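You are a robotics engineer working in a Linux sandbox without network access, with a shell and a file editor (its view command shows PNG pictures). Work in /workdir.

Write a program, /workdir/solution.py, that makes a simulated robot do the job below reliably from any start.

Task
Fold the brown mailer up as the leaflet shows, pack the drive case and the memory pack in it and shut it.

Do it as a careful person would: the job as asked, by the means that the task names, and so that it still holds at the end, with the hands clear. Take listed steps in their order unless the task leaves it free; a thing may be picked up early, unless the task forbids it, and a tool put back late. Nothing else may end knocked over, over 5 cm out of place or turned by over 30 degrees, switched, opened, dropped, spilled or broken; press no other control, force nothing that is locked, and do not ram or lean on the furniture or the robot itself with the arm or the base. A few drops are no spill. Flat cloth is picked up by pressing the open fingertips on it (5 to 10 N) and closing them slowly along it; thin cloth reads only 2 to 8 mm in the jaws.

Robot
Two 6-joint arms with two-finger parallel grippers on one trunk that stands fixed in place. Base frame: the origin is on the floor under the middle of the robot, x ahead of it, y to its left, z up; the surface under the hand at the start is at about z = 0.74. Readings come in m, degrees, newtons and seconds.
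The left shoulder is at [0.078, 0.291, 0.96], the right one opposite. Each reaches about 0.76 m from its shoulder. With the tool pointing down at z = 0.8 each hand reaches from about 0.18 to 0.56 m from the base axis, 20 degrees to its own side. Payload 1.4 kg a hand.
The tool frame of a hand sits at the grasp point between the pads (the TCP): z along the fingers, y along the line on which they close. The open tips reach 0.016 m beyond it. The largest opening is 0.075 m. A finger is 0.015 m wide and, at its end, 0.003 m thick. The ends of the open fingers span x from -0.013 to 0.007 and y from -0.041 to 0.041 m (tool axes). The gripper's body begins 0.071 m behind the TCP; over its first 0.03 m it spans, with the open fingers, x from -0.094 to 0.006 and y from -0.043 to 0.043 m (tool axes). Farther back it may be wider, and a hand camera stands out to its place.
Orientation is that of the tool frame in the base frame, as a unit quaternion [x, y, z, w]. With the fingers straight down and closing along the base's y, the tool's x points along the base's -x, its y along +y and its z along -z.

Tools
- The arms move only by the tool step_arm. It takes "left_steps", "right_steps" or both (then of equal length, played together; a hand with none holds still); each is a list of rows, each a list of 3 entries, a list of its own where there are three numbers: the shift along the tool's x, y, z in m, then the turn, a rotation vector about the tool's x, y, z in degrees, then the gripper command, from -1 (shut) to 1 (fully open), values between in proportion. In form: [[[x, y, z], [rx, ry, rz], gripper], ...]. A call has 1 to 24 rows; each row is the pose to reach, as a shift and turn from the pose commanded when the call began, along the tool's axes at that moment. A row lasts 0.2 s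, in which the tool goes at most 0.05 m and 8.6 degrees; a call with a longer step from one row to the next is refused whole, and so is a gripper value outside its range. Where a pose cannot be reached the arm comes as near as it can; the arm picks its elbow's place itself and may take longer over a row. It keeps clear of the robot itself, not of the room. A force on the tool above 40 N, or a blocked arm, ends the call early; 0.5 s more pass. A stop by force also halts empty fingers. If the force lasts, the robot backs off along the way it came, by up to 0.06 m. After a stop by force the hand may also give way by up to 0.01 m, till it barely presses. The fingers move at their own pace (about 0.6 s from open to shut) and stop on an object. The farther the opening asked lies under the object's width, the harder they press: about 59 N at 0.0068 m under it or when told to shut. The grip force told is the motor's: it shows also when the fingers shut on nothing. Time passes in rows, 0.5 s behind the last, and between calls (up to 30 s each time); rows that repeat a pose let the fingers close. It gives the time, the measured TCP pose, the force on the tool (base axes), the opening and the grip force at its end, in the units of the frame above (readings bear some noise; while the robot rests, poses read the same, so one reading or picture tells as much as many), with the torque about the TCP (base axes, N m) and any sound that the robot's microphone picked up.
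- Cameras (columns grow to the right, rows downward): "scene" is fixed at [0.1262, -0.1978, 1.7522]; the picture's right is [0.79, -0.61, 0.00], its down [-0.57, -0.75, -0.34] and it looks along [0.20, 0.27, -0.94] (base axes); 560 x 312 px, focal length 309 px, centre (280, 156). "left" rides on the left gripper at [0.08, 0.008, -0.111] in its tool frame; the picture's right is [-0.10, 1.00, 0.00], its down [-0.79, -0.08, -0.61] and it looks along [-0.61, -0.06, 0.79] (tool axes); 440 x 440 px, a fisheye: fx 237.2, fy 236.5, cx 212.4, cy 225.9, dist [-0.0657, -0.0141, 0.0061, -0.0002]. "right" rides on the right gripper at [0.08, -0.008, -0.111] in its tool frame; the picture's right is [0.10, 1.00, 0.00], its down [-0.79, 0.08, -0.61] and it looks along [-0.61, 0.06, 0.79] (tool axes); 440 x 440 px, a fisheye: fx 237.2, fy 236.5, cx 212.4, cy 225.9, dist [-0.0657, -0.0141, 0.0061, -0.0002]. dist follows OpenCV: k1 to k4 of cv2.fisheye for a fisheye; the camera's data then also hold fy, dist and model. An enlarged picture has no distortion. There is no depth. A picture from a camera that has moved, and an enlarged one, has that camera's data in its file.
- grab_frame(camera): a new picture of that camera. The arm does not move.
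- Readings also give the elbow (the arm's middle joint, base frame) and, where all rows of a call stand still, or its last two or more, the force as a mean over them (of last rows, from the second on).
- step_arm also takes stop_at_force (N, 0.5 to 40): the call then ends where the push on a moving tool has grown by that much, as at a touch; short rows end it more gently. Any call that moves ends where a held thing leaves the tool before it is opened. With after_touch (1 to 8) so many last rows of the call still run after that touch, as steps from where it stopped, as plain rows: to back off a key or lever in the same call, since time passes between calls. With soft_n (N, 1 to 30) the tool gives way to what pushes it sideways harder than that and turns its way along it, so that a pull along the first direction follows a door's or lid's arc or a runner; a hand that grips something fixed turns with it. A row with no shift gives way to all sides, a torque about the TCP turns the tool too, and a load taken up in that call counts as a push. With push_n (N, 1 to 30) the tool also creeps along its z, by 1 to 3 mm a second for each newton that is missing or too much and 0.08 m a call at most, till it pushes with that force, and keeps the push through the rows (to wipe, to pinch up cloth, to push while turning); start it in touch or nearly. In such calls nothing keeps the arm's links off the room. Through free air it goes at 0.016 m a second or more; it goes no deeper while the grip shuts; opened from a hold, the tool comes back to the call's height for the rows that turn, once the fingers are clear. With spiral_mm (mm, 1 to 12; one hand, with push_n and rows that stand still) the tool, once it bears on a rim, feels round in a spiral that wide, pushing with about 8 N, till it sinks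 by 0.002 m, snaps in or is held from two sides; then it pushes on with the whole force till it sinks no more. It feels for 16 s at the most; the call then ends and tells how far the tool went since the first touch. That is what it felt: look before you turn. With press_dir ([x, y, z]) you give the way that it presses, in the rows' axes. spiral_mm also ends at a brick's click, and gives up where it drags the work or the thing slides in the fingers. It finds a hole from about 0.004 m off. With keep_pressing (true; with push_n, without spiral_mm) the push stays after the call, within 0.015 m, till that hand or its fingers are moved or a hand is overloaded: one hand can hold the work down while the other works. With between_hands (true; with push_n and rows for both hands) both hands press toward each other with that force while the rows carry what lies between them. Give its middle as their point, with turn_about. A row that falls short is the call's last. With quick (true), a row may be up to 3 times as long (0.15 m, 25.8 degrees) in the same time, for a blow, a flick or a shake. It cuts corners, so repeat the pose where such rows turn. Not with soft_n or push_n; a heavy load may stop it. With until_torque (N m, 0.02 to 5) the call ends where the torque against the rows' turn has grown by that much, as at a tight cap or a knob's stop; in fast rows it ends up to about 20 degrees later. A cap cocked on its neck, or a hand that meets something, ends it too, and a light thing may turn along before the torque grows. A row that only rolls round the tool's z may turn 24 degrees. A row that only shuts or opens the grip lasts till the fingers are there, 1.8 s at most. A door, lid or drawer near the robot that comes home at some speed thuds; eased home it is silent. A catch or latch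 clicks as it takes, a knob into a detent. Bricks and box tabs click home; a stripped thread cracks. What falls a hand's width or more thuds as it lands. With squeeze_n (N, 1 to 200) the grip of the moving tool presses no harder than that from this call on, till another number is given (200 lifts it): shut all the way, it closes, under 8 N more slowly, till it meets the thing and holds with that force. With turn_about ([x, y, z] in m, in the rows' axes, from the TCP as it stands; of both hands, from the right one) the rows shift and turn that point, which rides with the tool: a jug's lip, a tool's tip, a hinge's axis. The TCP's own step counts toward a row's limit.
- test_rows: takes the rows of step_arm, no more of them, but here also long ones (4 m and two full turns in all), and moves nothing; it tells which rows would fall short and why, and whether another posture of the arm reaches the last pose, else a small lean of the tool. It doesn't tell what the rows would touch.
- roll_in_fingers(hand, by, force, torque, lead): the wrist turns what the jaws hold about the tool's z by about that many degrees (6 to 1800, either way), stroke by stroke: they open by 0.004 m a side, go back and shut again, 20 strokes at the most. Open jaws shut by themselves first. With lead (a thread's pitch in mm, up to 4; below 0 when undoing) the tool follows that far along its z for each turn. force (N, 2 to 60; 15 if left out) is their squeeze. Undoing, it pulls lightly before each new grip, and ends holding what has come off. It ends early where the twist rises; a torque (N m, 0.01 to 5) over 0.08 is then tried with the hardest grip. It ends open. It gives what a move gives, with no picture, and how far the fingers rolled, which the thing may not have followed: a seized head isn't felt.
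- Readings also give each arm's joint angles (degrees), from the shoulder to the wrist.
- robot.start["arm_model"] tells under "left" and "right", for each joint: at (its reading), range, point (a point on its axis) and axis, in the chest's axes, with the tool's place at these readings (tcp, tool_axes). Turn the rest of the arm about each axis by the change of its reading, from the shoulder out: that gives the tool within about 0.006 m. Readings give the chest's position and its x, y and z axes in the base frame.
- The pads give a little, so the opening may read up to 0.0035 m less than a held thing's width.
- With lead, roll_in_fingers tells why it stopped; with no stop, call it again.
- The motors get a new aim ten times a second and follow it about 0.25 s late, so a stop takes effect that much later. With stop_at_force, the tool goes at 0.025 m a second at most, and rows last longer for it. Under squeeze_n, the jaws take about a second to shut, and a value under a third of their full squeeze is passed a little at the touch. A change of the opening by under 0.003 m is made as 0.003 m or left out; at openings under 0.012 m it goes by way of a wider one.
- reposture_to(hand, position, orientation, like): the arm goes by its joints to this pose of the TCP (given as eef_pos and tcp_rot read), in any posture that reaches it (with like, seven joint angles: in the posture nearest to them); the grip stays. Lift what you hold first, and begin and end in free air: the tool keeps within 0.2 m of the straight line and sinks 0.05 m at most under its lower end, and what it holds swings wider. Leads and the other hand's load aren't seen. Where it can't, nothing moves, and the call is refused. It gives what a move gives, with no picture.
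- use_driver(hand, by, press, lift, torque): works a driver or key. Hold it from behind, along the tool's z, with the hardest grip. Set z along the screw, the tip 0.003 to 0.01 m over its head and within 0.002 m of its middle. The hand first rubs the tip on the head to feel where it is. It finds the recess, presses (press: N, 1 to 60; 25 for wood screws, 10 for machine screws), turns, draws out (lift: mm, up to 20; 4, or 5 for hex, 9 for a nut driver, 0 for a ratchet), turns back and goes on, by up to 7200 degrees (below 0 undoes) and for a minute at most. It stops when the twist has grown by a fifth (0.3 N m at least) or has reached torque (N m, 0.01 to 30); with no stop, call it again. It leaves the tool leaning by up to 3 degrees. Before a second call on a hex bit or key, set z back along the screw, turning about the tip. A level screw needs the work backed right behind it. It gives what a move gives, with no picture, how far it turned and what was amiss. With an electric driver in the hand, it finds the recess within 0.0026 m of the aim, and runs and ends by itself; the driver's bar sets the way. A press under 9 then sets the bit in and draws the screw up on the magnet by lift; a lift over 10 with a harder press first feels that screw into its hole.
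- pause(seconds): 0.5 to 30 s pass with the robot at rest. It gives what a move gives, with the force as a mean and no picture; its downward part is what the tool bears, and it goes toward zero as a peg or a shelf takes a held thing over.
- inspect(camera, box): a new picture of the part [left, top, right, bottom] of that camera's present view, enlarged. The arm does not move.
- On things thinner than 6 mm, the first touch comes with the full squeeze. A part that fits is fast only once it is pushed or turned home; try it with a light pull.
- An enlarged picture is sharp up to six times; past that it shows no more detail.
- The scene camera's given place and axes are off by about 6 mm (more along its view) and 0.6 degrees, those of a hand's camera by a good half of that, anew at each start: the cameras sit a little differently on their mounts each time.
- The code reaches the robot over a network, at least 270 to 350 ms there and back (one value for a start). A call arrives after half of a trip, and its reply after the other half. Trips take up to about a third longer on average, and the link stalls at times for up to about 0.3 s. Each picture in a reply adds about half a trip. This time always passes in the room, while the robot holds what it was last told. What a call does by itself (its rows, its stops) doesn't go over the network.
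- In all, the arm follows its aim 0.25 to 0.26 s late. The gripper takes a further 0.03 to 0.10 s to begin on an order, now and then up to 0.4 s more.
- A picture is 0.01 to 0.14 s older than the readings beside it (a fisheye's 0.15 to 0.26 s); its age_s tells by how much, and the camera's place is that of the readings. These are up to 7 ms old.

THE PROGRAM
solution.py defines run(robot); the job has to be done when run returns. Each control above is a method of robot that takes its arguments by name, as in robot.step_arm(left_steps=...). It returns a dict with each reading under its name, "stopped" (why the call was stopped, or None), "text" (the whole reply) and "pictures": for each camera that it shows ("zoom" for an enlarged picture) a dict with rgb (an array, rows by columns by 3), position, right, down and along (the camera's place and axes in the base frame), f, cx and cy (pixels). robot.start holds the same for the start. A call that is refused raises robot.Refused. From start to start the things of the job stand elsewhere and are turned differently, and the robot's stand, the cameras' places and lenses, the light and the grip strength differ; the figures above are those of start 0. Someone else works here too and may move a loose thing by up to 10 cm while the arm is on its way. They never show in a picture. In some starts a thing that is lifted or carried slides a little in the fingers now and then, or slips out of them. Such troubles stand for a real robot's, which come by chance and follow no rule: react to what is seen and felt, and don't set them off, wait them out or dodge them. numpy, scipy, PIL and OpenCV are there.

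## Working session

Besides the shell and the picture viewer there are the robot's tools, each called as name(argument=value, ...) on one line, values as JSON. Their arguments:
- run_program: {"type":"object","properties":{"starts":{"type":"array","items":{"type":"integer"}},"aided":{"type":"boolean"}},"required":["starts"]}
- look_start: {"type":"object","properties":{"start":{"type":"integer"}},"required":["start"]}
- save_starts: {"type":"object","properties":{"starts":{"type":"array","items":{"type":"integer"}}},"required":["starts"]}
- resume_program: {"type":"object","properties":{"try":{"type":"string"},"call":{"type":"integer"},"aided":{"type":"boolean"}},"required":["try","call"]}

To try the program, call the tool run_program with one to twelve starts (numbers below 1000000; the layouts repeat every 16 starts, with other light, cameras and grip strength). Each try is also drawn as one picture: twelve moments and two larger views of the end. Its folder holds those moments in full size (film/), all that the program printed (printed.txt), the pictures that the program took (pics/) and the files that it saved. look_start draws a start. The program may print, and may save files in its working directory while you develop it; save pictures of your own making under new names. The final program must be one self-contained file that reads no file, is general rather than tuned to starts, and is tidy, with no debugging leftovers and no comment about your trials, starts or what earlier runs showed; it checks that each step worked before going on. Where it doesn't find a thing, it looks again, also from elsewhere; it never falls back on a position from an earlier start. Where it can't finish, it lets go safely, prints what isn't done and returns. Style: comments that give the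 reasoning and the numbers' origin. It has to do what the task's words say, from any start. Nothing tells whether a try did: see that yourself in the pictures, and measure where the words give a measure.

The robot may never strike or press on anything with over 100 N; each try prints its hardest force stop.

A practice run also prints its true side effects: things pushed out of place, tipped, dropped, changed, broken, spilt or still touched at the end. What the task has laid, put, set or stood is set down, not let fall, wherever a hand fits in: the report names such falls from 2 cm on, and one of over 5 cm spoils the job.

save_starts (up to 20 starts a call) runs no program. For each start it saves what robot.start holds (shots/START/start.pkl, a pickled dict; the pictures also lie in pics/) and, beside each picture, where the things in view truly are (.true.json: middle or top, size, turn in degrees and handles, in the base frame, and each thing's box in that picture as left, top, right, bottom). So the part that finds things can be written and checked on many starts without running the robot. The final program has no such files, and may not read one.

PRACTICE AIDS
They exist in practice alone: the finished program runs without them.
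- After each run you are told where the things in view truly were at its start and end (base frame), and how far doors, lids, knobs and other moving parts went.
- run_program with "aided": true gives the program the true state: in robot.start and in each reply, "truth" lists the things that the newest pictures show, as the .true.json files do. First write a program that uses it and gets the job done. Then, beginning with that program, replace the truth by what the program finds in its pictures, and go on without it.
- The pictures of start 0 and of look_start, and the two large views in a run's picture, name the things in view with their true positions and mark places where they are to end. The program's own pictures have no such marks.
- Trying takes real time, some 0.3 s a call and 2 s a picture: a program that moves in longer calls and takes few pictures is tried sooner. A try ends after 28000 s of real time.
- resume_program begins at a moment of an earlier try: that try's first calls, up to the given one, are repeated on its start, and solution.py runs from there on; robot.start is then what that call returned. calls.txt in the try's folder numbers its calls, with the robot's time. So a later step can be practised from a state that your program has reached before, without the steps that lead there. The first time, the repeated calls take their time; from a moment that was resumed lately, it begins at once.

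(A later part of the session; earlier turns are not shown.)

run_program(starts=[12], aided=true)

```text
start 12: the program ran to its end; ended at 4 s after 9 calls; force stops 0; side effects: none; picture: runs/002_start12/film.png
truly, at the start (base frame, m): brown mailer middle [0.459, -0.015, 0.741], turned -79.0 degrees; drive case middle [0.56, 0.254, 0.748], turned -172.0 degrees; brown mailer inside top [0.462, -0.014, 0.743], turned -79.0 degrees; memory pack middle [0.519, -0.3, 0.748], turned -61.0 degrees; brown mailer left inner wall middle [0.422, 0.173, 0.741], turned to 0.0 degrees (shut 90.0, open 0.0); brown mailer right inner wall middle [0.495, -0.202, 0.741], turned to 0.0 degrees (shut 90.0, open 0.0); brown mailer left wall top middle [0.429, 0.14, 0.741], turned to 0.0 degrees (shut 90.0, open 0.0); brown mailer right front ear middle [0.398, -0.142, 0.741], turned to -0.0 degrees (shut 90.0, open 0.0); brown mailer right wall top middle [0.488, -0.17, 0.741], turned to 0.0 degrees (shut 90.0, open 0.0); brown mailer left front ear middle [0.355, 0.081, 0.741], turned to -0.0 degrees (shut 90.0, open 0.0)
truly, at the end (base frame, m): brown mailer middle [0.459, -0.015, 0.741], turned -79.0 degrees; drive case middle [0.56, 0.254, 0.748], turned -172.0 degrees; brown mailer inside top [0.462, -0.014, 0.743], turned -79.0 degrees; memory pack middle [0.519, -0.3, 0.748], turned -61.0 degrees; brown mailer left inner wall middle [0.422, 0.173, 0.741], turned to 0.0 degrees (shut 90.0, open 0.0); brown mailer right inner wall middle [0.495, -0.202, 0.741], turned to 0.0 degrees (shut 90.0, open 0.0); brown mailer left wall top middle [0.429, 0.14, 0.741], turned to 0.0 degrees (shut 90.0, open 0.0); brown mailer right front ear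 middle [0.398, -0.142, 0.741], turned to -0.0 degrees (shut 90.0, open 0.0); brown mailer right wall top middle [0.488, -0.17, 0.741], turned to 0.0 degrees (shut 90.0, open 0.0); brown mailer left front ear middle [0.355, 0.081, 0.741], turned to -0.0 degrees (shut 90.0, open 0.0)
truly, parts that move: brown mailer left inner wall turns from 90 (shut) to 0 (open) degrees: 0 at the start, 0 to 0 on the way, 0 at the end; brown mailer right inner wall turns from 90 (shut) to 0 (open) degrees: 0 at the start, 0 to 0 on the way, 0 at the end; brown mailer left wall top turns from 90 (shut) to 0 (open) degrees: 0 at the start, 0 to 0 on the way, 0 at the end; brown mailer right front ear turns from 90 (shut) to 0 (open) degrees: -0 at the start, -0 to -0 on the way, -0 at the end; brown mailer right wall top turns from 90 (shut) to 0 (open) degrees: 0 at the start, 0 to 0 on the way, 0 at the end; brown mailer left front ear turns from 90 (shut) to 0 (open) degrees: -0 at the start, -0 to -0 on the way, -0 at the end
09]), 'f': 1745.7, 'cx': 376.0, 'cy': 292.8, 'age_s': 0.055, 'rgb': (312, 560, 3)}
3.67 times; it has an f, cx and cy of its own
{'position': array([0.2383, 0.0051, 1.8748]), 'right': array([-0.2476, -0.9689,  0.    ]), 'down': array([-0.9407,  0.2404, -0.2393]), 'along': array([ 0.2318, -0.0592, -0.9709]), 'f': 1335.0, 'cx': 426.8, 'cy': 22.0, 'age_s': 0.04, 'rgb': (312, 560, 3)}
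3.90 times; it has an f, cx and cy of its own
{'position': array([0.2383, 0.0051, 1.8748]), 'right': array([-0.2476, -0.9689,  0.    ]), 'down': array([-0.9407,  0.2404, -0.2393]), 'along': array([ 0.2318, -0.0592, -0.9709]), 'f': 1418.4, 'cx': 192.2, 'cy': 81.9, 'age_s': 0.049, 'rgb': (312, 560, 3)}
{'name': 'brown mailer', 'centre': [0.459, -0.015, 0.741], 'size': [0.186, 0.108, 0.003], 'yaw': -79.0, 'tilt': 0, 'foot_top_z': [0.74, 0.743]}
{'name': 'drive case', 'centre': [0.56, 0.254, 0.748], 'size': [0.104, 0.038, 0.016], 'yaw': -172.0, 'tilt': 0, 'foot_top_z': [0.74, 0.756]}
{'name': 'brown mailer inside', 'top': [0.462, -0.014, 0.743], 'size': [0.142, 0.081], 'yaw': -79.0}
{'name': 'memory pack', 'centre': [0.519, -0.3, 0.748], 'size': [0.084, 0.044, 0.017], 'yaw': -61.0, 'tilt': 0, 'foot_top_z': [0.74, 0.757]}
{'name': 'brown mailer left inner wall', 'centre': [0.422, 0.173, 0.741], 'handles': [[0.418, 0.195, 0.741]], 'moves': 'turns', 'axis': [0.98, 0.19, 0.0], 'pivot': [0.428, 0.143, 0.741], 'now': 0.0, 'shut_open': [90.0, 0.0]}
{'name': 'brown mailer right inner wall', 'centre': [0.495, -0.202, 0.741], 'handles': [[0.499, -0.224, 0.741]], 'moves': 'turns', 'axis': [-0.98, -0.19, 0.0], 'pivot': [0.489, -0.173, 0.741], 'now': 0.0, 'shut_open': [90.0, 0.0]}
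{'name': 'brown mailer left wall top', 'centre': [0.429, 0.14, 0.741], 'moves': 'turns', 'axis': [0.98, 0.19, 0.0], 'pivot': [0.429, 0.137, 0.741], 'now': 0.0, 'shut_open': [90.0, 0.0]}
{'name': 'brown mailer right front ear', 'centre': [0.398, -0.142, 0.741], 'handles': [[0.406, -0.159, 0.741]], 'moves': 'turns', 'axis': [-0.98, -0.19, 0.0], 'pivot': [0.392, -0.119, 0.741], 'now': -0.0, 'shut_open': [90.0, 0.0]}
{'name': 'brown mailer right wall top', 'centre': [0.488, -0.17, 0.741], 'moves': 'turns', 'axis': [-0.98, -0.19, 0.0], 'pivot': [0.488, -0.166, 0.741], 'now': 0.0, 'shut_open': [90.0, 0.0]}
{'name': 'brown mailer left front ear', 'centre': [0.355, 0.081, 0.741], 'handles': [[0.356, 0.1, 0.741]], 'moves': 'turns', 'axis': [0.98, 0.19, 0.0], 'pivot': [0.358, 0.057, 0.741], 'now': -0.0, 'shut_open': [90.0, 0.0]}
```

```bash
cd /workdir; ls -R runs/002_start12 | head -60; cat runs/002_start12/calls.txt; head -c 3500 runs/002_start12/printed.txt; python3 -c "
from PIL import Image
import numpy as np,glob
fs=sorted(glob.glob('runs/002_start12/pics/*zoom*.png')); print(fs)
ims=[np.array(Image.open(f).convert('RGB')) for f in fs]
print([i.shape for i in ims])
"
```

```text
runs/002_start12:
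calls.txt
film
film.png
pics
printed.txt
solution.py

runs/002_start12/film:
00_0s.png
01_0s.png
02_0s.png
03_0s.png
04_0s.png
05_0s.png
06_4s.png
07_4s.png
08_4s.png
09_4s.png
10_4s.png
11_4s.png

runs/002_start12/pics:
000_left.json
000_left.png
000_right.json
000_right.png
000_scene.json
000_scene.png
001_zoom.json
001_zoom.png
002_zoom.json
002_zoom.png
003_zoom.json
003_zoom.png
004_zoom.json
004_zoom.png
005_zoom.json
005_zoom.png
006_zoom.json
006_zoom.png
007_zoom.json
007_zoom.png
008_zoom.json
008_zoom.png
009_zoom.json
009_zoom.png
1 0.2 s inspect
2 0.6 s inspect
3 1.0 s inspect
4 1.4 s inspect
5 1.8 s inspect
6 2.2 s inspect
7 2.7 s inspect
8 3.1 s inspect
9 3.5 s inspect
{'name': 'brown mailer', 'centre': [0.459, -0.015, 0.741], 'size': [0.186, 0.108, 0.003], 'yaw': -79.0, 'tilt': 0, 'foot_top_z': [0.74, 0.743]}
{'name': 'drive case', 'centre': [0.56, 0.254, 0.748], 'size': [0.104, 0.038, 0.016], 'yaw': -172.0, 'tilt': 0, 'foot_top_z': [0.74, 0.756]}
{'name': 'brown mailer inside', 'top': [0.462, -0.014, 0.743], 'size': [0.142, 0.081], 'yaw': -79.0}
{'name': 'memory pack', 'centre': [0.519, -0.3, 0.748], 'size': [0.084, 0.044, 0.017], 'yaw': -61.0, 'tilt': 0, 'foot_top_z': [0.74, 0.757]}
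{'name': 'brown mailer left inner wall', 'centre': [0.422, 0.173, 0.741], 'handles': [[0.418, 0.195, 0.741]], 'moves': 'turns', 'axis': [0.98, 0.19, 0.0], 'pivot': [0.428, 0.143, 0.741], 'now': 0.0, 'shut_open': [90.0, 0.0]}
{'name': 'brown mailer right inner wall', 'centre': [0.495, -0.202, 0.741], 'handles': [[0.499, -0.224, 0.741]], 'moves': 'turns', 'axis': [-0.98, -0.19, 0.0], 'pivot': [0.489, -0.173, 0.741], 'now': 0.0, 'shut_open': [90.0, 0.0]}
{'name': 'brown mailer left wall top', 'centre': [0.429, 0.14, 0.741], 'moves': 'turns', 'axis': [0.98, 0.19, 0.0], 'pivot': [0.429, 0.137, 0.741], 'now': 0.0, 'shut_open': [90.0, 0.0]}
{'name': 'brown mailer right front ear', 'centre': [0.398, -0.142, 0.741], 'handles': [[0.406, -0.159, 0.741]], 'moves': 'turns', 'axis': [-0.98, -0.19, 0.0], 'pivot': [0.392, -0.119, 0.741], 'now': -0.0, 'shut_open': [90.0, 0.0]}
{'name': 'brown mailer right wall top', 'centre': [0.488, -0.17, 0.741], 'moves': 'turns', 'axis': [-0.98, -0.19, 0.0], 'pivot': [0.488, -0.166, 0.741], 'now': 0.0, 'shut_open': [90.0, 0.0]}
{'name': 'brown mailer left front ear', 'centre': [0.355, 0.081, 0.741], 'handles': [[0.356, 0.1, 0.741]], 'moves': 'turns', 'axis': [0.98, 0.19, 0.0], 'pivot': [0.358, 0.057, 0.741], 'now': -0.0, 'shut_open': [90.0, 0.0]}
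2.84 times; it has an f, cx and cy of its own
{'position': array([0.2383, 0.0051, 1.8748]), 'right': array([-0.2476, -0.9689,  0.    ]), 'down': array([-0.9407,  0.2404, -0.2393]), 'along': array([ 0.2318, -0.0592, -0.9709]), 'f': 1031.6, 'cx': 407.6, 'cy': 442.5, 'age_s': 0.03, 'rgb': (312, 560, 3)}
5.20 times; it has an f, cx and cy of its own
{'position': array([0.2383, 0.0051, 1.8748]), 'right': array([-0.2476, -0.9689,  0.    ]), 'down': array([-0.9407,  0.2404, -0.2393]), 'along': array([ 0.2318, -0.0592, -0.9709]), 'f': 1891.2, 'cx': 722.0, 'cy': 811.2, 'age_s': 0.039, 'rgb': (312, 560, 3)}
5.20 times; it has an f, cx and cy of its own
{'position': array([0.2383, 0.0051, 1.8748]), 'right': array([-0.2476, -0.9689,  0.    ]), 'down': array([-0.9407,  0.2404, -0.2393]), 'along': array([ 0.2318, -0.0592, -0.9709]), 'f': 1891.2, 'cx': 306.0, 'cy': 811.2, 'age_s': 0.024, 'rgb': (312, 560, 3)}
5.20 times; it has an f, cx and cy of its own
{'position': array([0.2383, 0.0051, 1.8748]), 'right': array([-0.2476, -0.9689,  0.    ]), 'down': array([-0.9407,  0.2404, -0.2393]), 'along': array([ 0.2318, -0.0592, -0.9709]), 'f': 1891.2, 'cx': 670.0, 'cy': 603.2, 'age_s': 0.043, 'rgb': (312, 560, 3)}
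5.20 times; it has an f, cx and cy of its own
{'position': array([0.2383, 0.0051, 1.8748]), 'right': array([-0.2476, -0.9689,  0.    ]), 'down': array([-0.9407,  0.2404, -0.2393]), 'along': array([ 0.2318, -0.0592, -0.9709]), 'f': 1891.2, 'cx': 306.0, 'cy': 655.2, 'age_s': 0.028, 'rgb': (312, 560, 3)}
2.15 times; it has an f, cx and cy of its own
{'position': array([0.2383, 0.0051, 1.8748]), 'right': array([-0.2476, -0.9689,  0.    ]), 'down': array([-0.9407,  0.2404, -0['runs/002_start12/pics/001_zoom.png', 'runs/002_start12/pics/002_zoom.png', 'runs/002_start12/pics/003_zoom.png', 'runs/002_start12/pics/004_zoom.png', 'runs/002_start12/pics/005_zoom.png', 'runs/002_start12/pics/006_zoom.png', 'runs/002_start12/pics/007_zoom.png', 'runs/002_start12/pics/008_zoom.png', 'runs/002_start12/pics/009_zoom.png']
[(312, 560, 3), (312, 560, 3), (312, 560, 3), (312, 560, 3), (312, 560, 3), (312, 560, 3), (312, 560, 3), (312, 560, 3), (312, 560, 3)]
```

View /workdir/runs/002_start12/film.png

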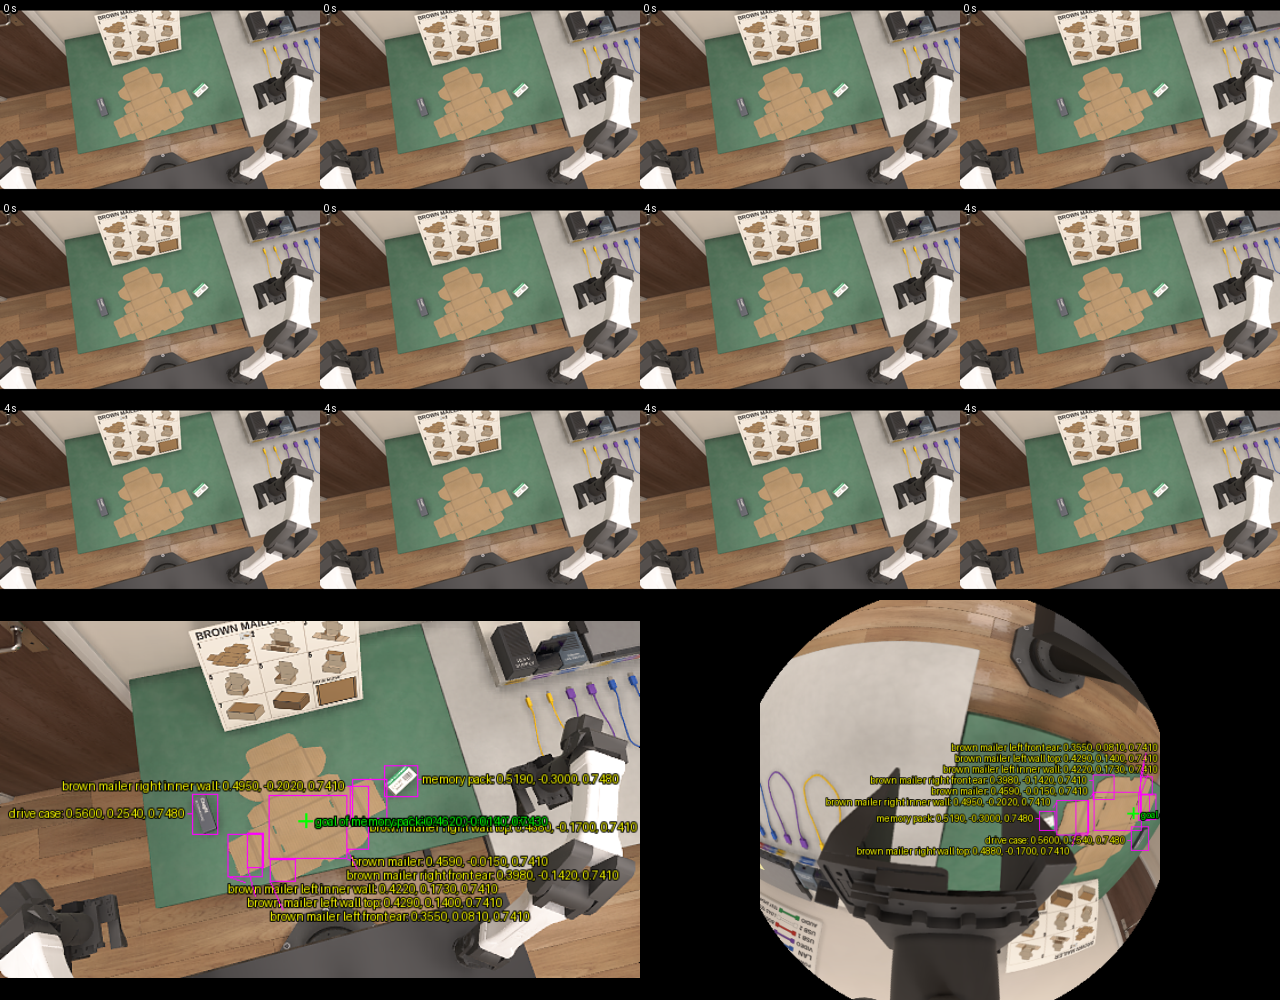

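```bash
cd /workdir; python3 -c "
from PIL import Image
import numpy as np,glob
fs=sorted(glob.glob('runs/002_start12/pics/*zoom*.png'))
ims=[np.array(Image.open(f).convert('RGB')) for f in fs]
M=np.vstack([np.hstack(ims[1:3]),np.hstack(ims[3:5])])
Image.fromarray(M).resize((1680,936),Image.LANCZOS).save('pics/leaf.png')
M=np.vstack([np.hstack(ims[5:7]),np.hstack(ims[7:9])])
Image.fromarray(M).resize((1680,936),Image.LANCZOS).save('pics/blank.png')
"
```

```text
(no output)
```

View /workdir/pics/leaf.png

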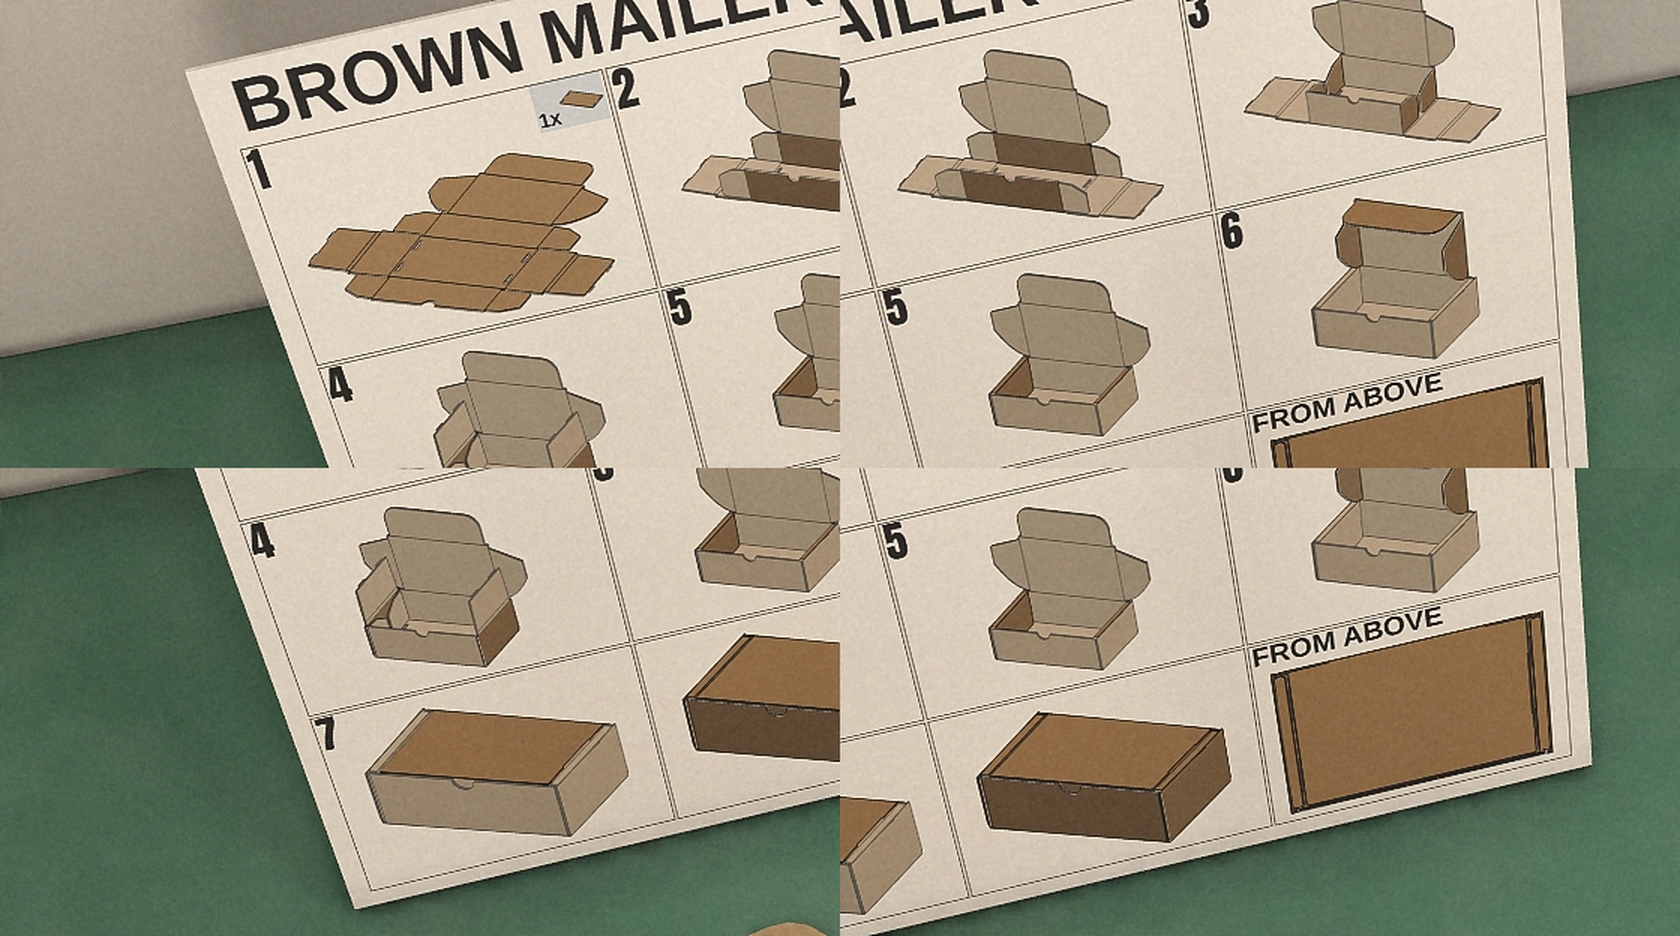

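View /workdir/pics/blank.png

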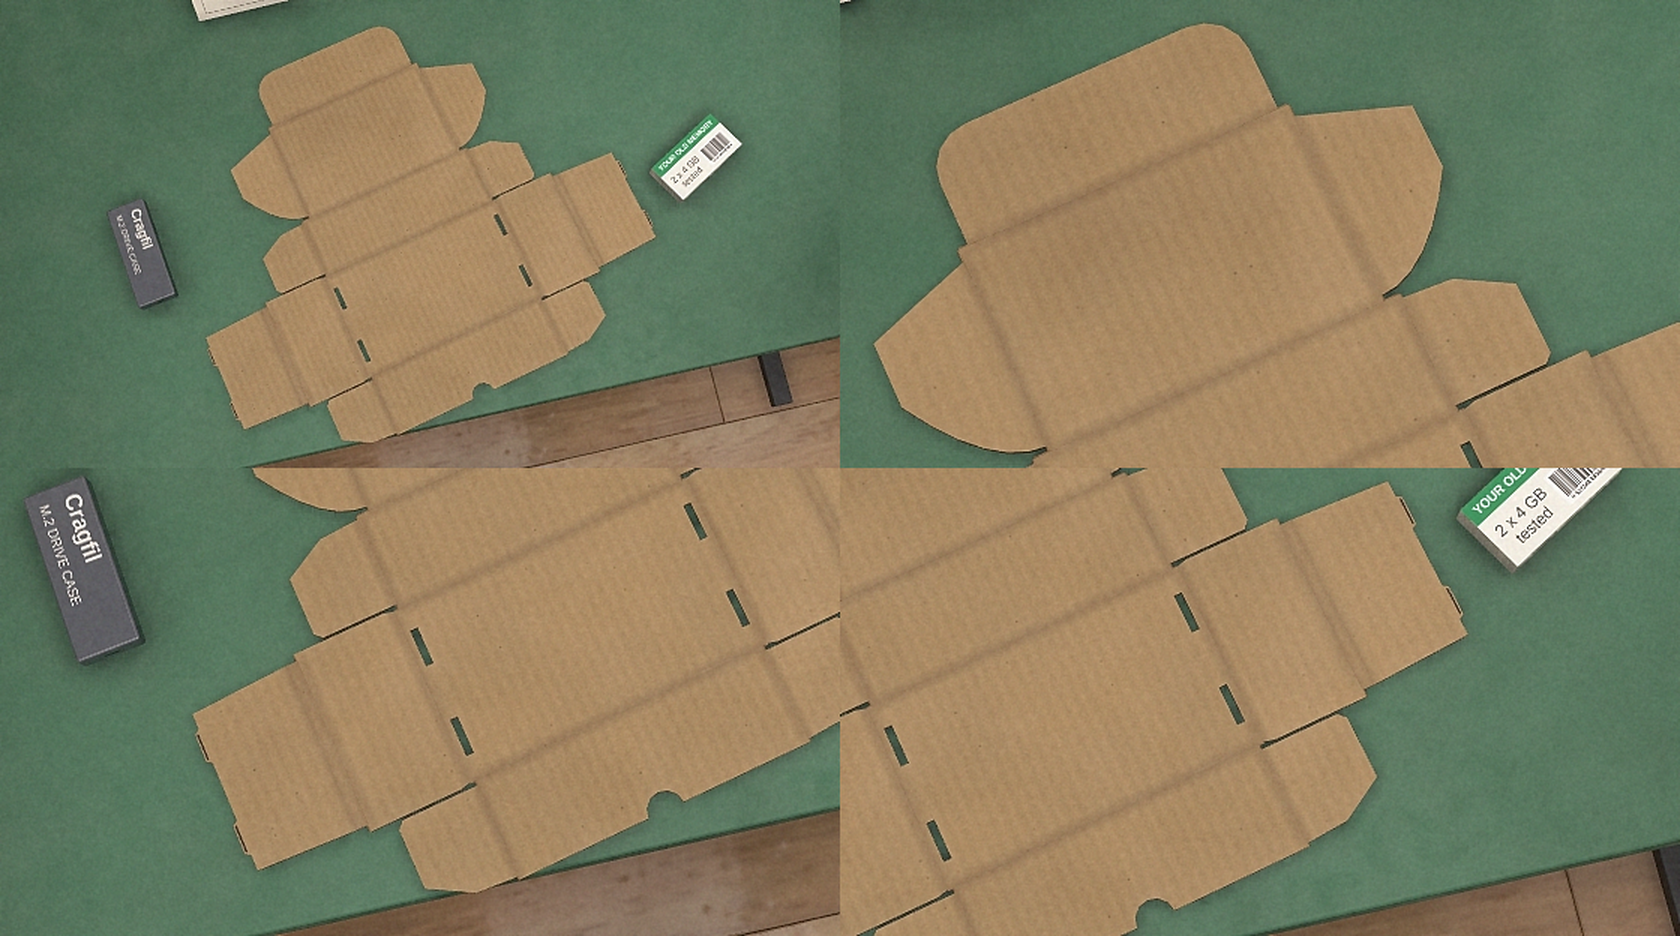

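```bash
cd /workdir; mkdir -p dev; cat > dev/geo.py <<'EOF'
import json,pickle,numpy as np
from collections import defaultdict
D=defaultdict(list)
for s in range(16):
    T={}
    for c in ['scene','left','right']:
        for x in json.load(open(f'shots/{s}/pics/000_{c}.true.json'))['things']: T[x['name']]=x
    m=T['brown mailer']; c=np.array(m['centre'])
    a=np.radians(m['yaw']+90)
    # refine yaw from symmetric structure
    R=np.array([[np.cos(a),-np.sin(a),0],[np.sin(a),np.cos(a),0],[0,0,1]])
    print(s,len(T))
    for n,x in T.items():
        if 'moves' in x:
            h=(np.array(x['handles'][0])-c)@R if 'handles' in x else np.full(3,np.nan)
            D[n].append(np.r_[((np.array(x['centre'])-c)@R)[:2],((np.array(x['pivot'])-c)@R)[:2],h[:2],(np.array(x['axis'])@R)[:2]])
np.set_printoptions(precision=1,suppress=True,linewidth=200)
for n in sorted(D): print(f'{n:35s}',len(D[n]),np.mean(D[n],0)*1000,np.std(D[n],0)[:4]*1000)
EOF
python3 dev/geo.py
cat > solution.py <<'EOF'
import numpy as np, time
def run(robot):
    print([a for a in dir(robot) if not a.startswith('_')])
    t=time.time()
    r=robot.step_arm(left_steps=[[[0,0,0.02*i],[0,0,0],1] for i in range(1,5)])
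    print(time.time()-t, r['text'], list(r.keys()), list(r['pictures'].keys())); t=time.time()
    r=robot.step_arm(left_steps=[[[0,0,0],[0,0,0],-1]],right_steps=[[[0,0,0],[0,0,0],-1]])
    print(time.time()-t, r['text'], list(r['pictures'].keys())); t=time.time()
    r=robot.pause(seconds=0.5)
    print(time.time()-t, r['text'], list(r['pictures'].keys())); t=time.time()
    r=robot.test_rows(left_steps=[[[-0.5,0,0.1],[0,0,0],1]])
    print(time.time()-t, r['text'], list(r.keys())); t=time.time()
    r=robot.reposture_to(hand='left',position=[0.35,0.1,0.9],orientation=[0,1,0,0])
    print(time.time()-t, r['text'], list(r['pictures'].keys())); t=time.time()
    r=robot.grab_frame(camera='left')
    print(time.time()-t, r['text'], list(r.keys()), list(r['pictures'].keys())); t=time.time()
    print([x['name'] for x in r['truth']])
    r=robot.inspect(camera='left',box=[140,160,300,320])
    print(time.time()-t, r['text'], list(r['pictures'].keys())); t=time.time()
    print([x['name'] for x in r['truth']])
EOF
```

```text
0 16
1 6
2 9
3 16
4 16
5 16
6 16
7 12
8 8
9 16
10 16
11 16
12 10
13 16
14 16
15 16
brown mailer back wall              9 [  84.5   -0.4   54.1   -0.2    nan    nan   -1.2 -998.4] [0.2 0.5 0.3 0.5]
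brown mailer front wall             12 [-84.3  -0.1 -53.9   0.    nan   nan  -0.1 999.2] [0.3 0.6 0.4 0.4]
brown mailer left back ear          10 [ 83.4 113.4  85.4  89.6  79.4 131.6 998.8   0. ] [0.6 0.4 0.5 0.6]
brown mailer left front ear         13 [-83.1 113.8 -85.2  89.8 -79.1 131.8 998.7   0.1] [0.6 0.7 0.6 0.6]
brown mailer left inner wall        12 [ -0.2 191.1  -0.2 161.    0.  213.3 998.9   1.2] [1.2 0.4 0.9 0.3]
brown mailer left lid wing          6 [168.  103.5 166.1  81.2 179.1 125.3 997.2  -1.9] [0.7 0.7 0.5 0.9]
brown mailer left outer wall        11 [  0.1 123.9  -0.   93.1   nan   nan 998.8   1. ] [0.7 0.3 0.6 0.4]
brown mailer left wall top          12 [  0.2 157.8   0.1 154.2   nan   nan 998.8   0.5] [1.  0.4 0.9 0.4]
brown mailer lid                    2 [ 166.9   -0.6  115.2   -0.4    nan    nan   -4.4 -996.1] [0.  0.6 0.1 0.3]
brown mailer right back ear         8 [  83.  -114.1   85.3  -90.    79.3 -132.2 -999.3    1.2] [0.9 0.7 0.7 0.7]
brown mailer right front ear        15 [ -83.3 -113.7  -85.3  -89.9  -79.5 -131.8 -999.3    0.3] [0.7 0.7 0.7 0.6]
brown mailer right inner wall       13 [  -0.2 -191.    -0.2 -161.2    0.  -213.4 -998.8   -0. ] [1.2 0.4 0.9 0.4]
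brown mailer right lid wing         4 [ 167.7 -104.9  165.5  -82.6  178.  -126.6 -999.2    1.1] [0.5 0.9 0.6 0.8]
brown mailer right outer wall       12 [  -0.2 -124.2   -0.1  -93.5    nan    nan -998.7    1. ] [0.8 0.3 0.7 0.5]
brown mailer right wall top         14 [  -0.1 -158.    -0.1 -154.3    nan    nan -998.9    0.7] [1.  0.4 0.9 0.3]
brown mailer tuck flap              3 [ 246.7    0.   219.6    0.4  266.     0.1    0.1 -995.9] [0.5 1.5 0.2 1.2]
```

run_program(starts=[7], aided=true)

```text
start 7: the program ran to its end; ended at 8 s after 7 calls; force stops 0; side effects: none; picture: runs/003_start7/film.png
truly, at the start (base frame, m): brown mailer middle [0.348, -0.015, 0.741], turned -97.0 degrees; drive case middle [0.354, 0.273, 0.748], turned 0.0 degrees; brown mailer inside top [0.352, -0.015, 0.743], turned -97.0 degrees; memory pack middle [0.382, -0.293, 0.748], turned -162.0 degrees; brown mailer right inner wall middle [0.323, -0.204, 0.741], turned to 0.0 degrees (shut 90.0, open 0.0); brown mailer left inner wall middle [0.373, 0.175, 0.741], turned to 0.0 degrees (shut 90.0, open 0.0); brown mailer right wall top middle [0.328, -0.171, 0.741], turned to 0.0 degrees (shut 90.0, open 0.0); brown mailer left wall top middle [0.369, 0.142, 0.741], turned to 0.0 degrees (shut 90.0, open 0.0); brown mailer right outer wall middle [0.332, -0.138, 0.741], turned to -0.0 degrees (shut 90.0, open 0.0); brown mailer left front ear middle [0.28, 0.109, 0.741], turned to -0.0 degrees (shut 90.0, open 0.0); yellow plug middle [0.532, -0.685, 0.745], turned -90.0 degrees; brown mailer right front ear middle [0.251, -0.117, 0.741], turned to -0.0 degrees (shut 90.0, open 0.0)
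truly, at the end (base frame, m): brown mailer middle [0.348, -0.015, 0.741], turned -97.0 degrees; drive case middle [0.354, 0.273, 0.748], turned 0.0 degrees; brown mailer inside top [0.352, -0.015, 0.743], turned -97.0 degrees; memory pack middle [0.382, -0.293, 0.748], turned -162.0 degrees; brown mailer left outer wall middle [0.364, 0.108, 0.741], turned to -0.0 degrees (shut 90.0, open 0.0); brown mailer left wall top middle [0.369, 0.142, 0.741], turned to 0.0 degrees (shut 90.0, open 0.0); brown mailer left front ear middle [0.28, 0.109, 0.741], turned to -0.0 degrees (shut 90.0, open 0.0); brown mailer left inner wall middle [0.373, 0.175, 0.741], turned to 0.0 degrees (shut 90.0, open 0.0); brown mailer left back ear middle [0.445, 0.087, 0.741], turned to 0.0 degrees (shut 90.0, open 0.0); brown mailer front wall middle [0.265, -0.004, 0.741], turned to 0.0 degrees (shut 90.0, open 0.0); brown mailer back wall middle [0.432, -0.026, 0.741], turned to -0.0 degrees (shut 90.0, open 0.0); brown mailer left lid wing middle [0.528, 0.067, 0.741], turned to 0.0 degrees (shut 90.0, open 0.0); brown mailer lid middle [0.514, -0.037, 0.741], turned to -0.0 degrees (shut 90.0, open 0.0); brown mailer right front ear middle [0.251, -0.117, 0.741], turned to -0.0 degrees (shut 90.0, open 0.0); brown mailer right outer wall middle [0.332, -0.138, 0.741], turned to -0.0 degrees (shut 90.0, open 0.0); brown mailer right back ear middle [0.416, -0.138, 0.741], turned to 0.0 degrees (shut 90.0, open 0.0)
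truly, parts that move: brown mailer right inner wall turns from 90 (shut) to 0 (open) degrees: 0 at the start, 0 to 0 on the way, 0 at the end; brown mailer left inner wall turns from 90 (shut) to 0 (open) degrees: 0 at the start, 0 to 0 on the way, 0 at the end; brown mailer right wall top turns from 90 (shut) to 0 (open) degrees: 0 at the start, 0 to 0 on the way, 0 at the end; brown mailer left wall top turns from 90 (shut) to 0 (open) degrees: 0 at the start, 0 to 0 on the way, 0 at the end; brown mailer right outer wall turns from 90 (shut) to 0 (open) degrees: -0 at the start, -0 to -0 on the way, -0 at the end; brown mailer left front ear turns from 90 (shut) to 0 (open) degrees: -0 at the start, -0 to -0 on the way, -0 at the end; brown mailer right front ear turns from 90 (shut) to 0 (open) degrees: -0 at the start, -0 to -0 on the way, -0 at the end; brown mailer left outer wall turns from 90 (shut) to 0 (open) degrees: -0 at the start, -0 to -0 on the way, -0 at the end
t angles: [-31.4, 6.5, 0.0, 108.0, 64.6, 90.8, -31.2]
left_elbow: [0.1031, 0.3259, 1.2223]
right_eef_pos: [0.2589, -0.47, 1.0214]
right_tcp_rot: [0.002, 1.0, -0.003, 0.002]
right_ft_force: [0.0, 0.0, 0.0]
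right_mean force: [0.48, -0.06, -0.03]
right_ft_torque: [0.01, 0.0, 0.0]
right_opening: 0.0
right_grip_force: 35.7
right_joint angles: [-34.9, 5.7, 0.0, 89.2, 84.8, 90.1, -34.8]
right_elbow: [0.098, -0.3262, 1.223]
chest position: [0.0, 0.0, 0.96]
chest axes: [[1.0, 0.0, 0.0], [0.0, 1.0, 0.0], [0.0, 0.0, 1.0]] []
0.42188310623168945 left hand would fall short: row 1 (row 1: joint 4 at its end (1 is at the shoulder); short by 0.278 m and 0.0 degrees; no clear posture reaches the last pose from here) ['stopped', 'text', 'left hand would fall short', 'truth', 'pictures']
2.158576250076294 t: 6.4
left_eef_pos: [0.3491, 0.0992, 0.9016]
left_tcp_rot: [0.004, 1.0, -0.004, 0.004]
left_ft_force: [-2.0, 0.0, -0.6]
left_ft_torque: [0.02, -0.04, -0.03]
left_opening: 0.0
left_grip_force: 38.5
left_joint angles: [31.0, 27.0, 0.0, 88.9, 63.5, 89.8, 30.5]
left_elbow: [0.18, 0.2279, 1.195]
right_eef_pos: [0.2588, -0.4702, 1.0214]
right_tcp_rot: [0.002, 1.0, -0.003, 0.002]
right_ft_force: [0.1, 0.3, 1.2]
right_ft_torque: [-0.01, 0.0, 0.01]
right_opening: 0.0
right_grip_force: 35.6
right_joint angles: [-34.9, 5.7, 0.0, 89.2, 84.8, 90.1, -34.8]
right_elbow: [0.098, -0.3262, 1.223]
chest position: [0.0, -0.0001, 0.96]
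chest axes: [[1.0, -0.0001, 0.0], [0.0001, 1.0, 0.0], [0.0, 0.0, 1.0]] []
1.3323121070861816 taken ['stopped', 'text', 'taken', 'truth', 'pictures'] ['left']
['brown mailer', 'drive case', 'brown mailer inside', 'memory pack', 'brown mailer left outer wall', 'brown mailer left wall top', 'brown mailer left front ear', 'brown mailer left inner wall', 'brown mailer left back ear', 'brown mailer front wall', 'brown mailer back wall', 'brown mailer left lid wing', 'brown mailer lid', 'brown mailer right front ear', 'brown mailer right outer wall', 'brown mailer right back ear']
1.2681803703308105 2.43 times; it has an f, cx and cy of its own ['zoom']
['brown mailer', 'drive case', 'brown mailer inside', 'memory pack', 'brown mailer left outer wall', 'brown mailer left wall top', 'brown mailer left front ear', 'brown mailer left inner wall', 'brown mailer left back ear', 'brown mailer front wall', 'brown mailer back wall', 'brown mailer left lid wing', 'brown mailer lid', 'brown mailer right front ear', 'brown mailer right outer wall', 'brown mailer right back ear']
```

```bash
cd /workdir; ls runs; cat runs/*start7/printed.txt; ls runs/*start7/pics; cat runs/*start7/calls.txt
```

```text
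002_start12
003_start7
['Refused', 'start']
1.8736679553985596 t: 1.5
left_eef_pos: [0.2721, 0.4588, 0.9345]
left_tcp_rot: [-0.002, 1.0, 0.01, 0.003]
left_ft_force: [0.8, -0.1, 0.8]
left_ft_torque: [-0.03, 0.04, -0.02]
left_opening: 0.075
left_grip_force: 0.2
left_joint angles: [-31.4, 6.5, 0.0, 108.0, 64.5, 90.7, -31.2]
left_elbow: [0.1031, 0.3259, 1.2223]
right_eef_pos: [0.2589, -0.4701, 1.0214]
right_tcp_rot: [0.002, 1.0, -0.003, 0.002]
right_ft_force: [-0.1, -0.1, 0.0]
right_ft_torque: [0.01, 0.0, 0.03]
right_opening: 0.075
right_grip_force: 0.1
right_joint angles: [-34.9, 5.7, 0.0, 89.2, 84.8, 90.1, -34.7]
right_elbow: [0.098, -0.3262, 1.223]
left joints allow a turn about the tool's z of: [90.0, -160.0]
chest position: [0.0, 0.0, 0.96]
chest axes: [[1.0, 0.0, 0.0], [0.0, 1.0, 0.0], [0.0, 0.0, 1.0]] ['stopped', 'text', 't', 'left_eef_pos', 'left_tcp_rot', 'left_ft_force', 'left_ft_torque', 'left_opening', 'left_grip_force', 'left_joint angles', 'left_elbow', 'right_eef_pos', 'right_tcp_rot', 'right_ft_force', 'right_ft_torque', 'right_opening', 'right_grip_force', 'right_joint angles', 'right_elbow', "left joints allow a turn about the tool's z of", 'chest position', 'chest axes', 'truth', 'pictures'] []
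1.685192584991455 t: 2.9
left_eef_pos: [0.2718, 0.459, 0.9343]
left_tcp_rot: [-0.002, 1.0, 0.01, 0.003]
left_ft_force: [0.2, -0.2, 0.4]
left_mean force: [-0.28, -0.37, 0.58]
left_ft_torque: [-0.03, -0.02, 0.0]
left_opening: 0.0
left_grip_force: 38.7
left_joint angles: [-31.4, 6.5, 0.0, 108.0, 64.6, 90.8, -31.2]
left_elbow: [0.1031, 0.3259, 1.2223]
right_eef_pos: [0.2589, -0.47, 1.0214]
right_tcp_rot: [0.002, 1.0, -0.003, 0.002]
right_ft_force: [0.2, 1.2, -0.2]
right_mean force: [-0.03, 0.08, 0.11]
right_ft_torque: [0.0, 0.01, 0.01]
right_opening: 0.0
right_grip_force: 35.6
right_joint angles: [-34.9, 5.7, 0.0, 89.2, 84.8, 90.1, -34.8]
right_elbow: [0.098, -0.3262, 1.223]
left joints allow a turn about the tool's z of: [90.0, -160.0]
right joints allow a turn about the tool's z of: [160.0, -80.0]
chest position: [0.0, 0.0, 0.96]
chest axes: [[1.0, 0.0, 0.0], [0.0, 1.0, 0.0], [0.0, 0.0, 1.0]] []
1.3032963275909424 t: 4.3
left_eef_pos: [0.2718, 0.459, 0.9343]
left_tcp_rot: [-0.002, 1.0, 0.01, 0.003]
left_ft_force: [-0.3, 0.2, 0.4]
left_mean force: [-0.17, 0.09, 0.55]
left_ft_torque: [-0.03, 0.02, 0.01]
left_opening: 0.0
left_grip_force: 39.1
left_joint angles: [-31.4, 6.5, 0.0, 108.0, 64.6, 90.8, -31.2]
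left_elbow: [0.1031, 0.3259, 1.2223]
right_eef_pos: [0.2589, -0.47, 1.0214]
right_tcp_rot: [0.002, 1.0, -0.003, 0.002]
right_ft_force: [0.0, 0.0, 0.0]
right_mean force: [0.48, -0.06, -0.03]
right_ft_torque: [0.01, 0.0, 0.0]
right_opening: 0.0
right_grip_force: 35.7
right_joint angles: [-34.9, 5.7, 0.0, 89.2, 84.8, 90.1, -34.8]
right_elbow: [0.098, -0.3262, 1.223]
chest position: [0.0, 0.0, 0.96]
chest axes: [[1.0, 0.0, 0.0], [0.0, 1.0, 0.0], [0.0, 0.0, 1.0]] []
0.42188310623168945 left hand would fall short: row 1 (row 1: joint 4 at its end (1 is at the shoulder); short by 0.278 m and 0.0 degrees; no clear posture reaches the last pose from here) ['stopped', 'text', 'left hand would fall short', 'truth', 'pictures']
2.158576250076294 t: 6.4
left_eef_pos: [0.3491, 0.0992, 0.9016]
left_tcp_rot: [0.004, 1.0, -0.004, 0.004]
left_ft_force: [-2.0, 0.0, -0.6]
left_ft_torque: [0.02, -0.04, -0.03]
left_opening: 0.0
left_grip_force: 38.5
left_joint angles: [31.0, 27.0, 0.0, 88.9, 63.5, 89.8, 30.5]
left_elbow: [0.18, 0.2279, 1.195]
right_eef_pos: [0.2588, -0.4702, 1.0214]
right_tcp_rot: [0.002, 1.0, -0.003, 0.002]
right_ft_force: [0.1, 0.3, 1.2]
right_ft_torque: [-0.01, 0.0, 0.01]
right_opening: 0.0
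right_grip_force: 35.6
right_joint angles: [-34.9, 5.7, 0.0, 89.2, 84.8, 90.1, -34.8]
right_elbow: [0.098, -0.3262, 1.223]
chest position: [0.0, -0.0001, 0.96]
chest axes: [[1.0, -0.0001, 0.0], [0.0001, 1.0, 0.0], [0.0, 0.0, 1.0]] []
1.3323121070861816 taken ['stopped', 'text', 'taken', 'truth', 'pictures'] ['left']
['brown mailer', 'drive case', 'brown mailer inside', 'memory pack', 'brown mailer left outer wall', 'brown mailer left wall top', 'brown mailer left front ear', 'brown mailer left inner wall', 'brown mailer left back ear', 'brown mailer front wall', 'brown mailer back wall', 'brown mailer left lid wing', 'brown mailer lid', 'brown mailer right front ear', 'brown mailer right outer wall', 'brown mailer right back ear']
1.2681803703308105 2.43 times; it has an f, cx and cy of its own ['zoom']
['brown mailer', 'drive case', 'brown mailer inside', 'memory pack', 'brown mailer left outer wall', 'brown mailer left wall top', 'brown mailer left front ear', 'brown mailer left inner wall', 'brown mailer left back ear', 'brown mailer front wall', 'brown mailer back wall', 'brown mailer left lid wing', 'brown mailer lid', 'brown mailer right front ear', 'brown mailer right outer wall', 'brown mailer right back ear']
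000_left.json
000_left.png
000_right.json
000_right.png
000_scene.json
000_scene.png
007_left.json
007_left.png
008_zoom.json
008_zoom.png
1 1.5 s step_arm
2 2.9 s step_arm
3 4.3 s pause
4 4.6 s test_rows
5 6.4 s reposture_to
6 6.7 s grab_frame
7 7.3 s inspect
```

```bash
cd /workdir; cat > dev/mont.py <<'EOF'
#!/usr/bin/env python3
"""montage: mont.py out.png cols scale file..."""
import sys, os
from PIL import Image, ImageDraw
def mont(out, cols, scale, fs):
    ims=[Image.open(f).convert('RGB') for f in fs]
    ims=[i.resize((int(i.width*scale),int(i.height*scale)),Image.LANCZOS) for i in ims]
    rows=[ims[i:i+cols] for i in range(0,len(ims),cols)]
    W=max(sum(i.width for i in r) for r in rows); H=sum(max(i.height for i in r) for r in rows)
    M=Image.new('RGB',(W,H)); y=0; k=0
    d=ImageDraw.Draw(M)
    for r in rows:
        x=0
        for i in r:
            M.paste(i,(x,y)); d.rectangle([x,y,x+6*len(os.path.basename(fs[k]))-18,y+11],fill=(0,0,0)); d.text((x+2,y),os.path.basename(fs[k])[:-4],fill=(255,255,0)); x+=i.width; k+=1
        y+=max(i.height for i in r)
    M.save(out)
if __name__=='__main__':
    mont(sys.argv[1],int(sys.argv[2]),float(sys.argv[3]),sys.argv[4:])
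EOF
python3 dev/mont.py pics/m.png 2 1.6 runs/003_start7/pics/007_left.png runs/003_start7/pics/008_zoom.png; cat runs/003_start7/pics/007_left.json runs/003_start7/pics/008_zoom.json
```

```text
{"position": [0.2675, 0.1093, 1.0116], "right": [0.1065, 0.9943, -0.0085], "down": [0.7801, -0.0783, 0.6208], "along": [0.6166, -0.0727, -0.784], "f": 237.2, "cx": 212.4, "cy": 225.9, "fy": 236.5, "dist": [-0.0657, -0.0141, 0.0061, -0.0002], "model": "fisheye", "age_s": 0.181}{"position": [0.2674, 0.1092, 1.0116], "right": [0.1066, 0.9943, -0.0083], "down": [0.7803, -0.0785, 0.6205], "along": [0.6163, -0.0725, -0.7842], "f": 577.1, "cx": 196.7, "cy": 177.0, "age_s": 0.177}
```

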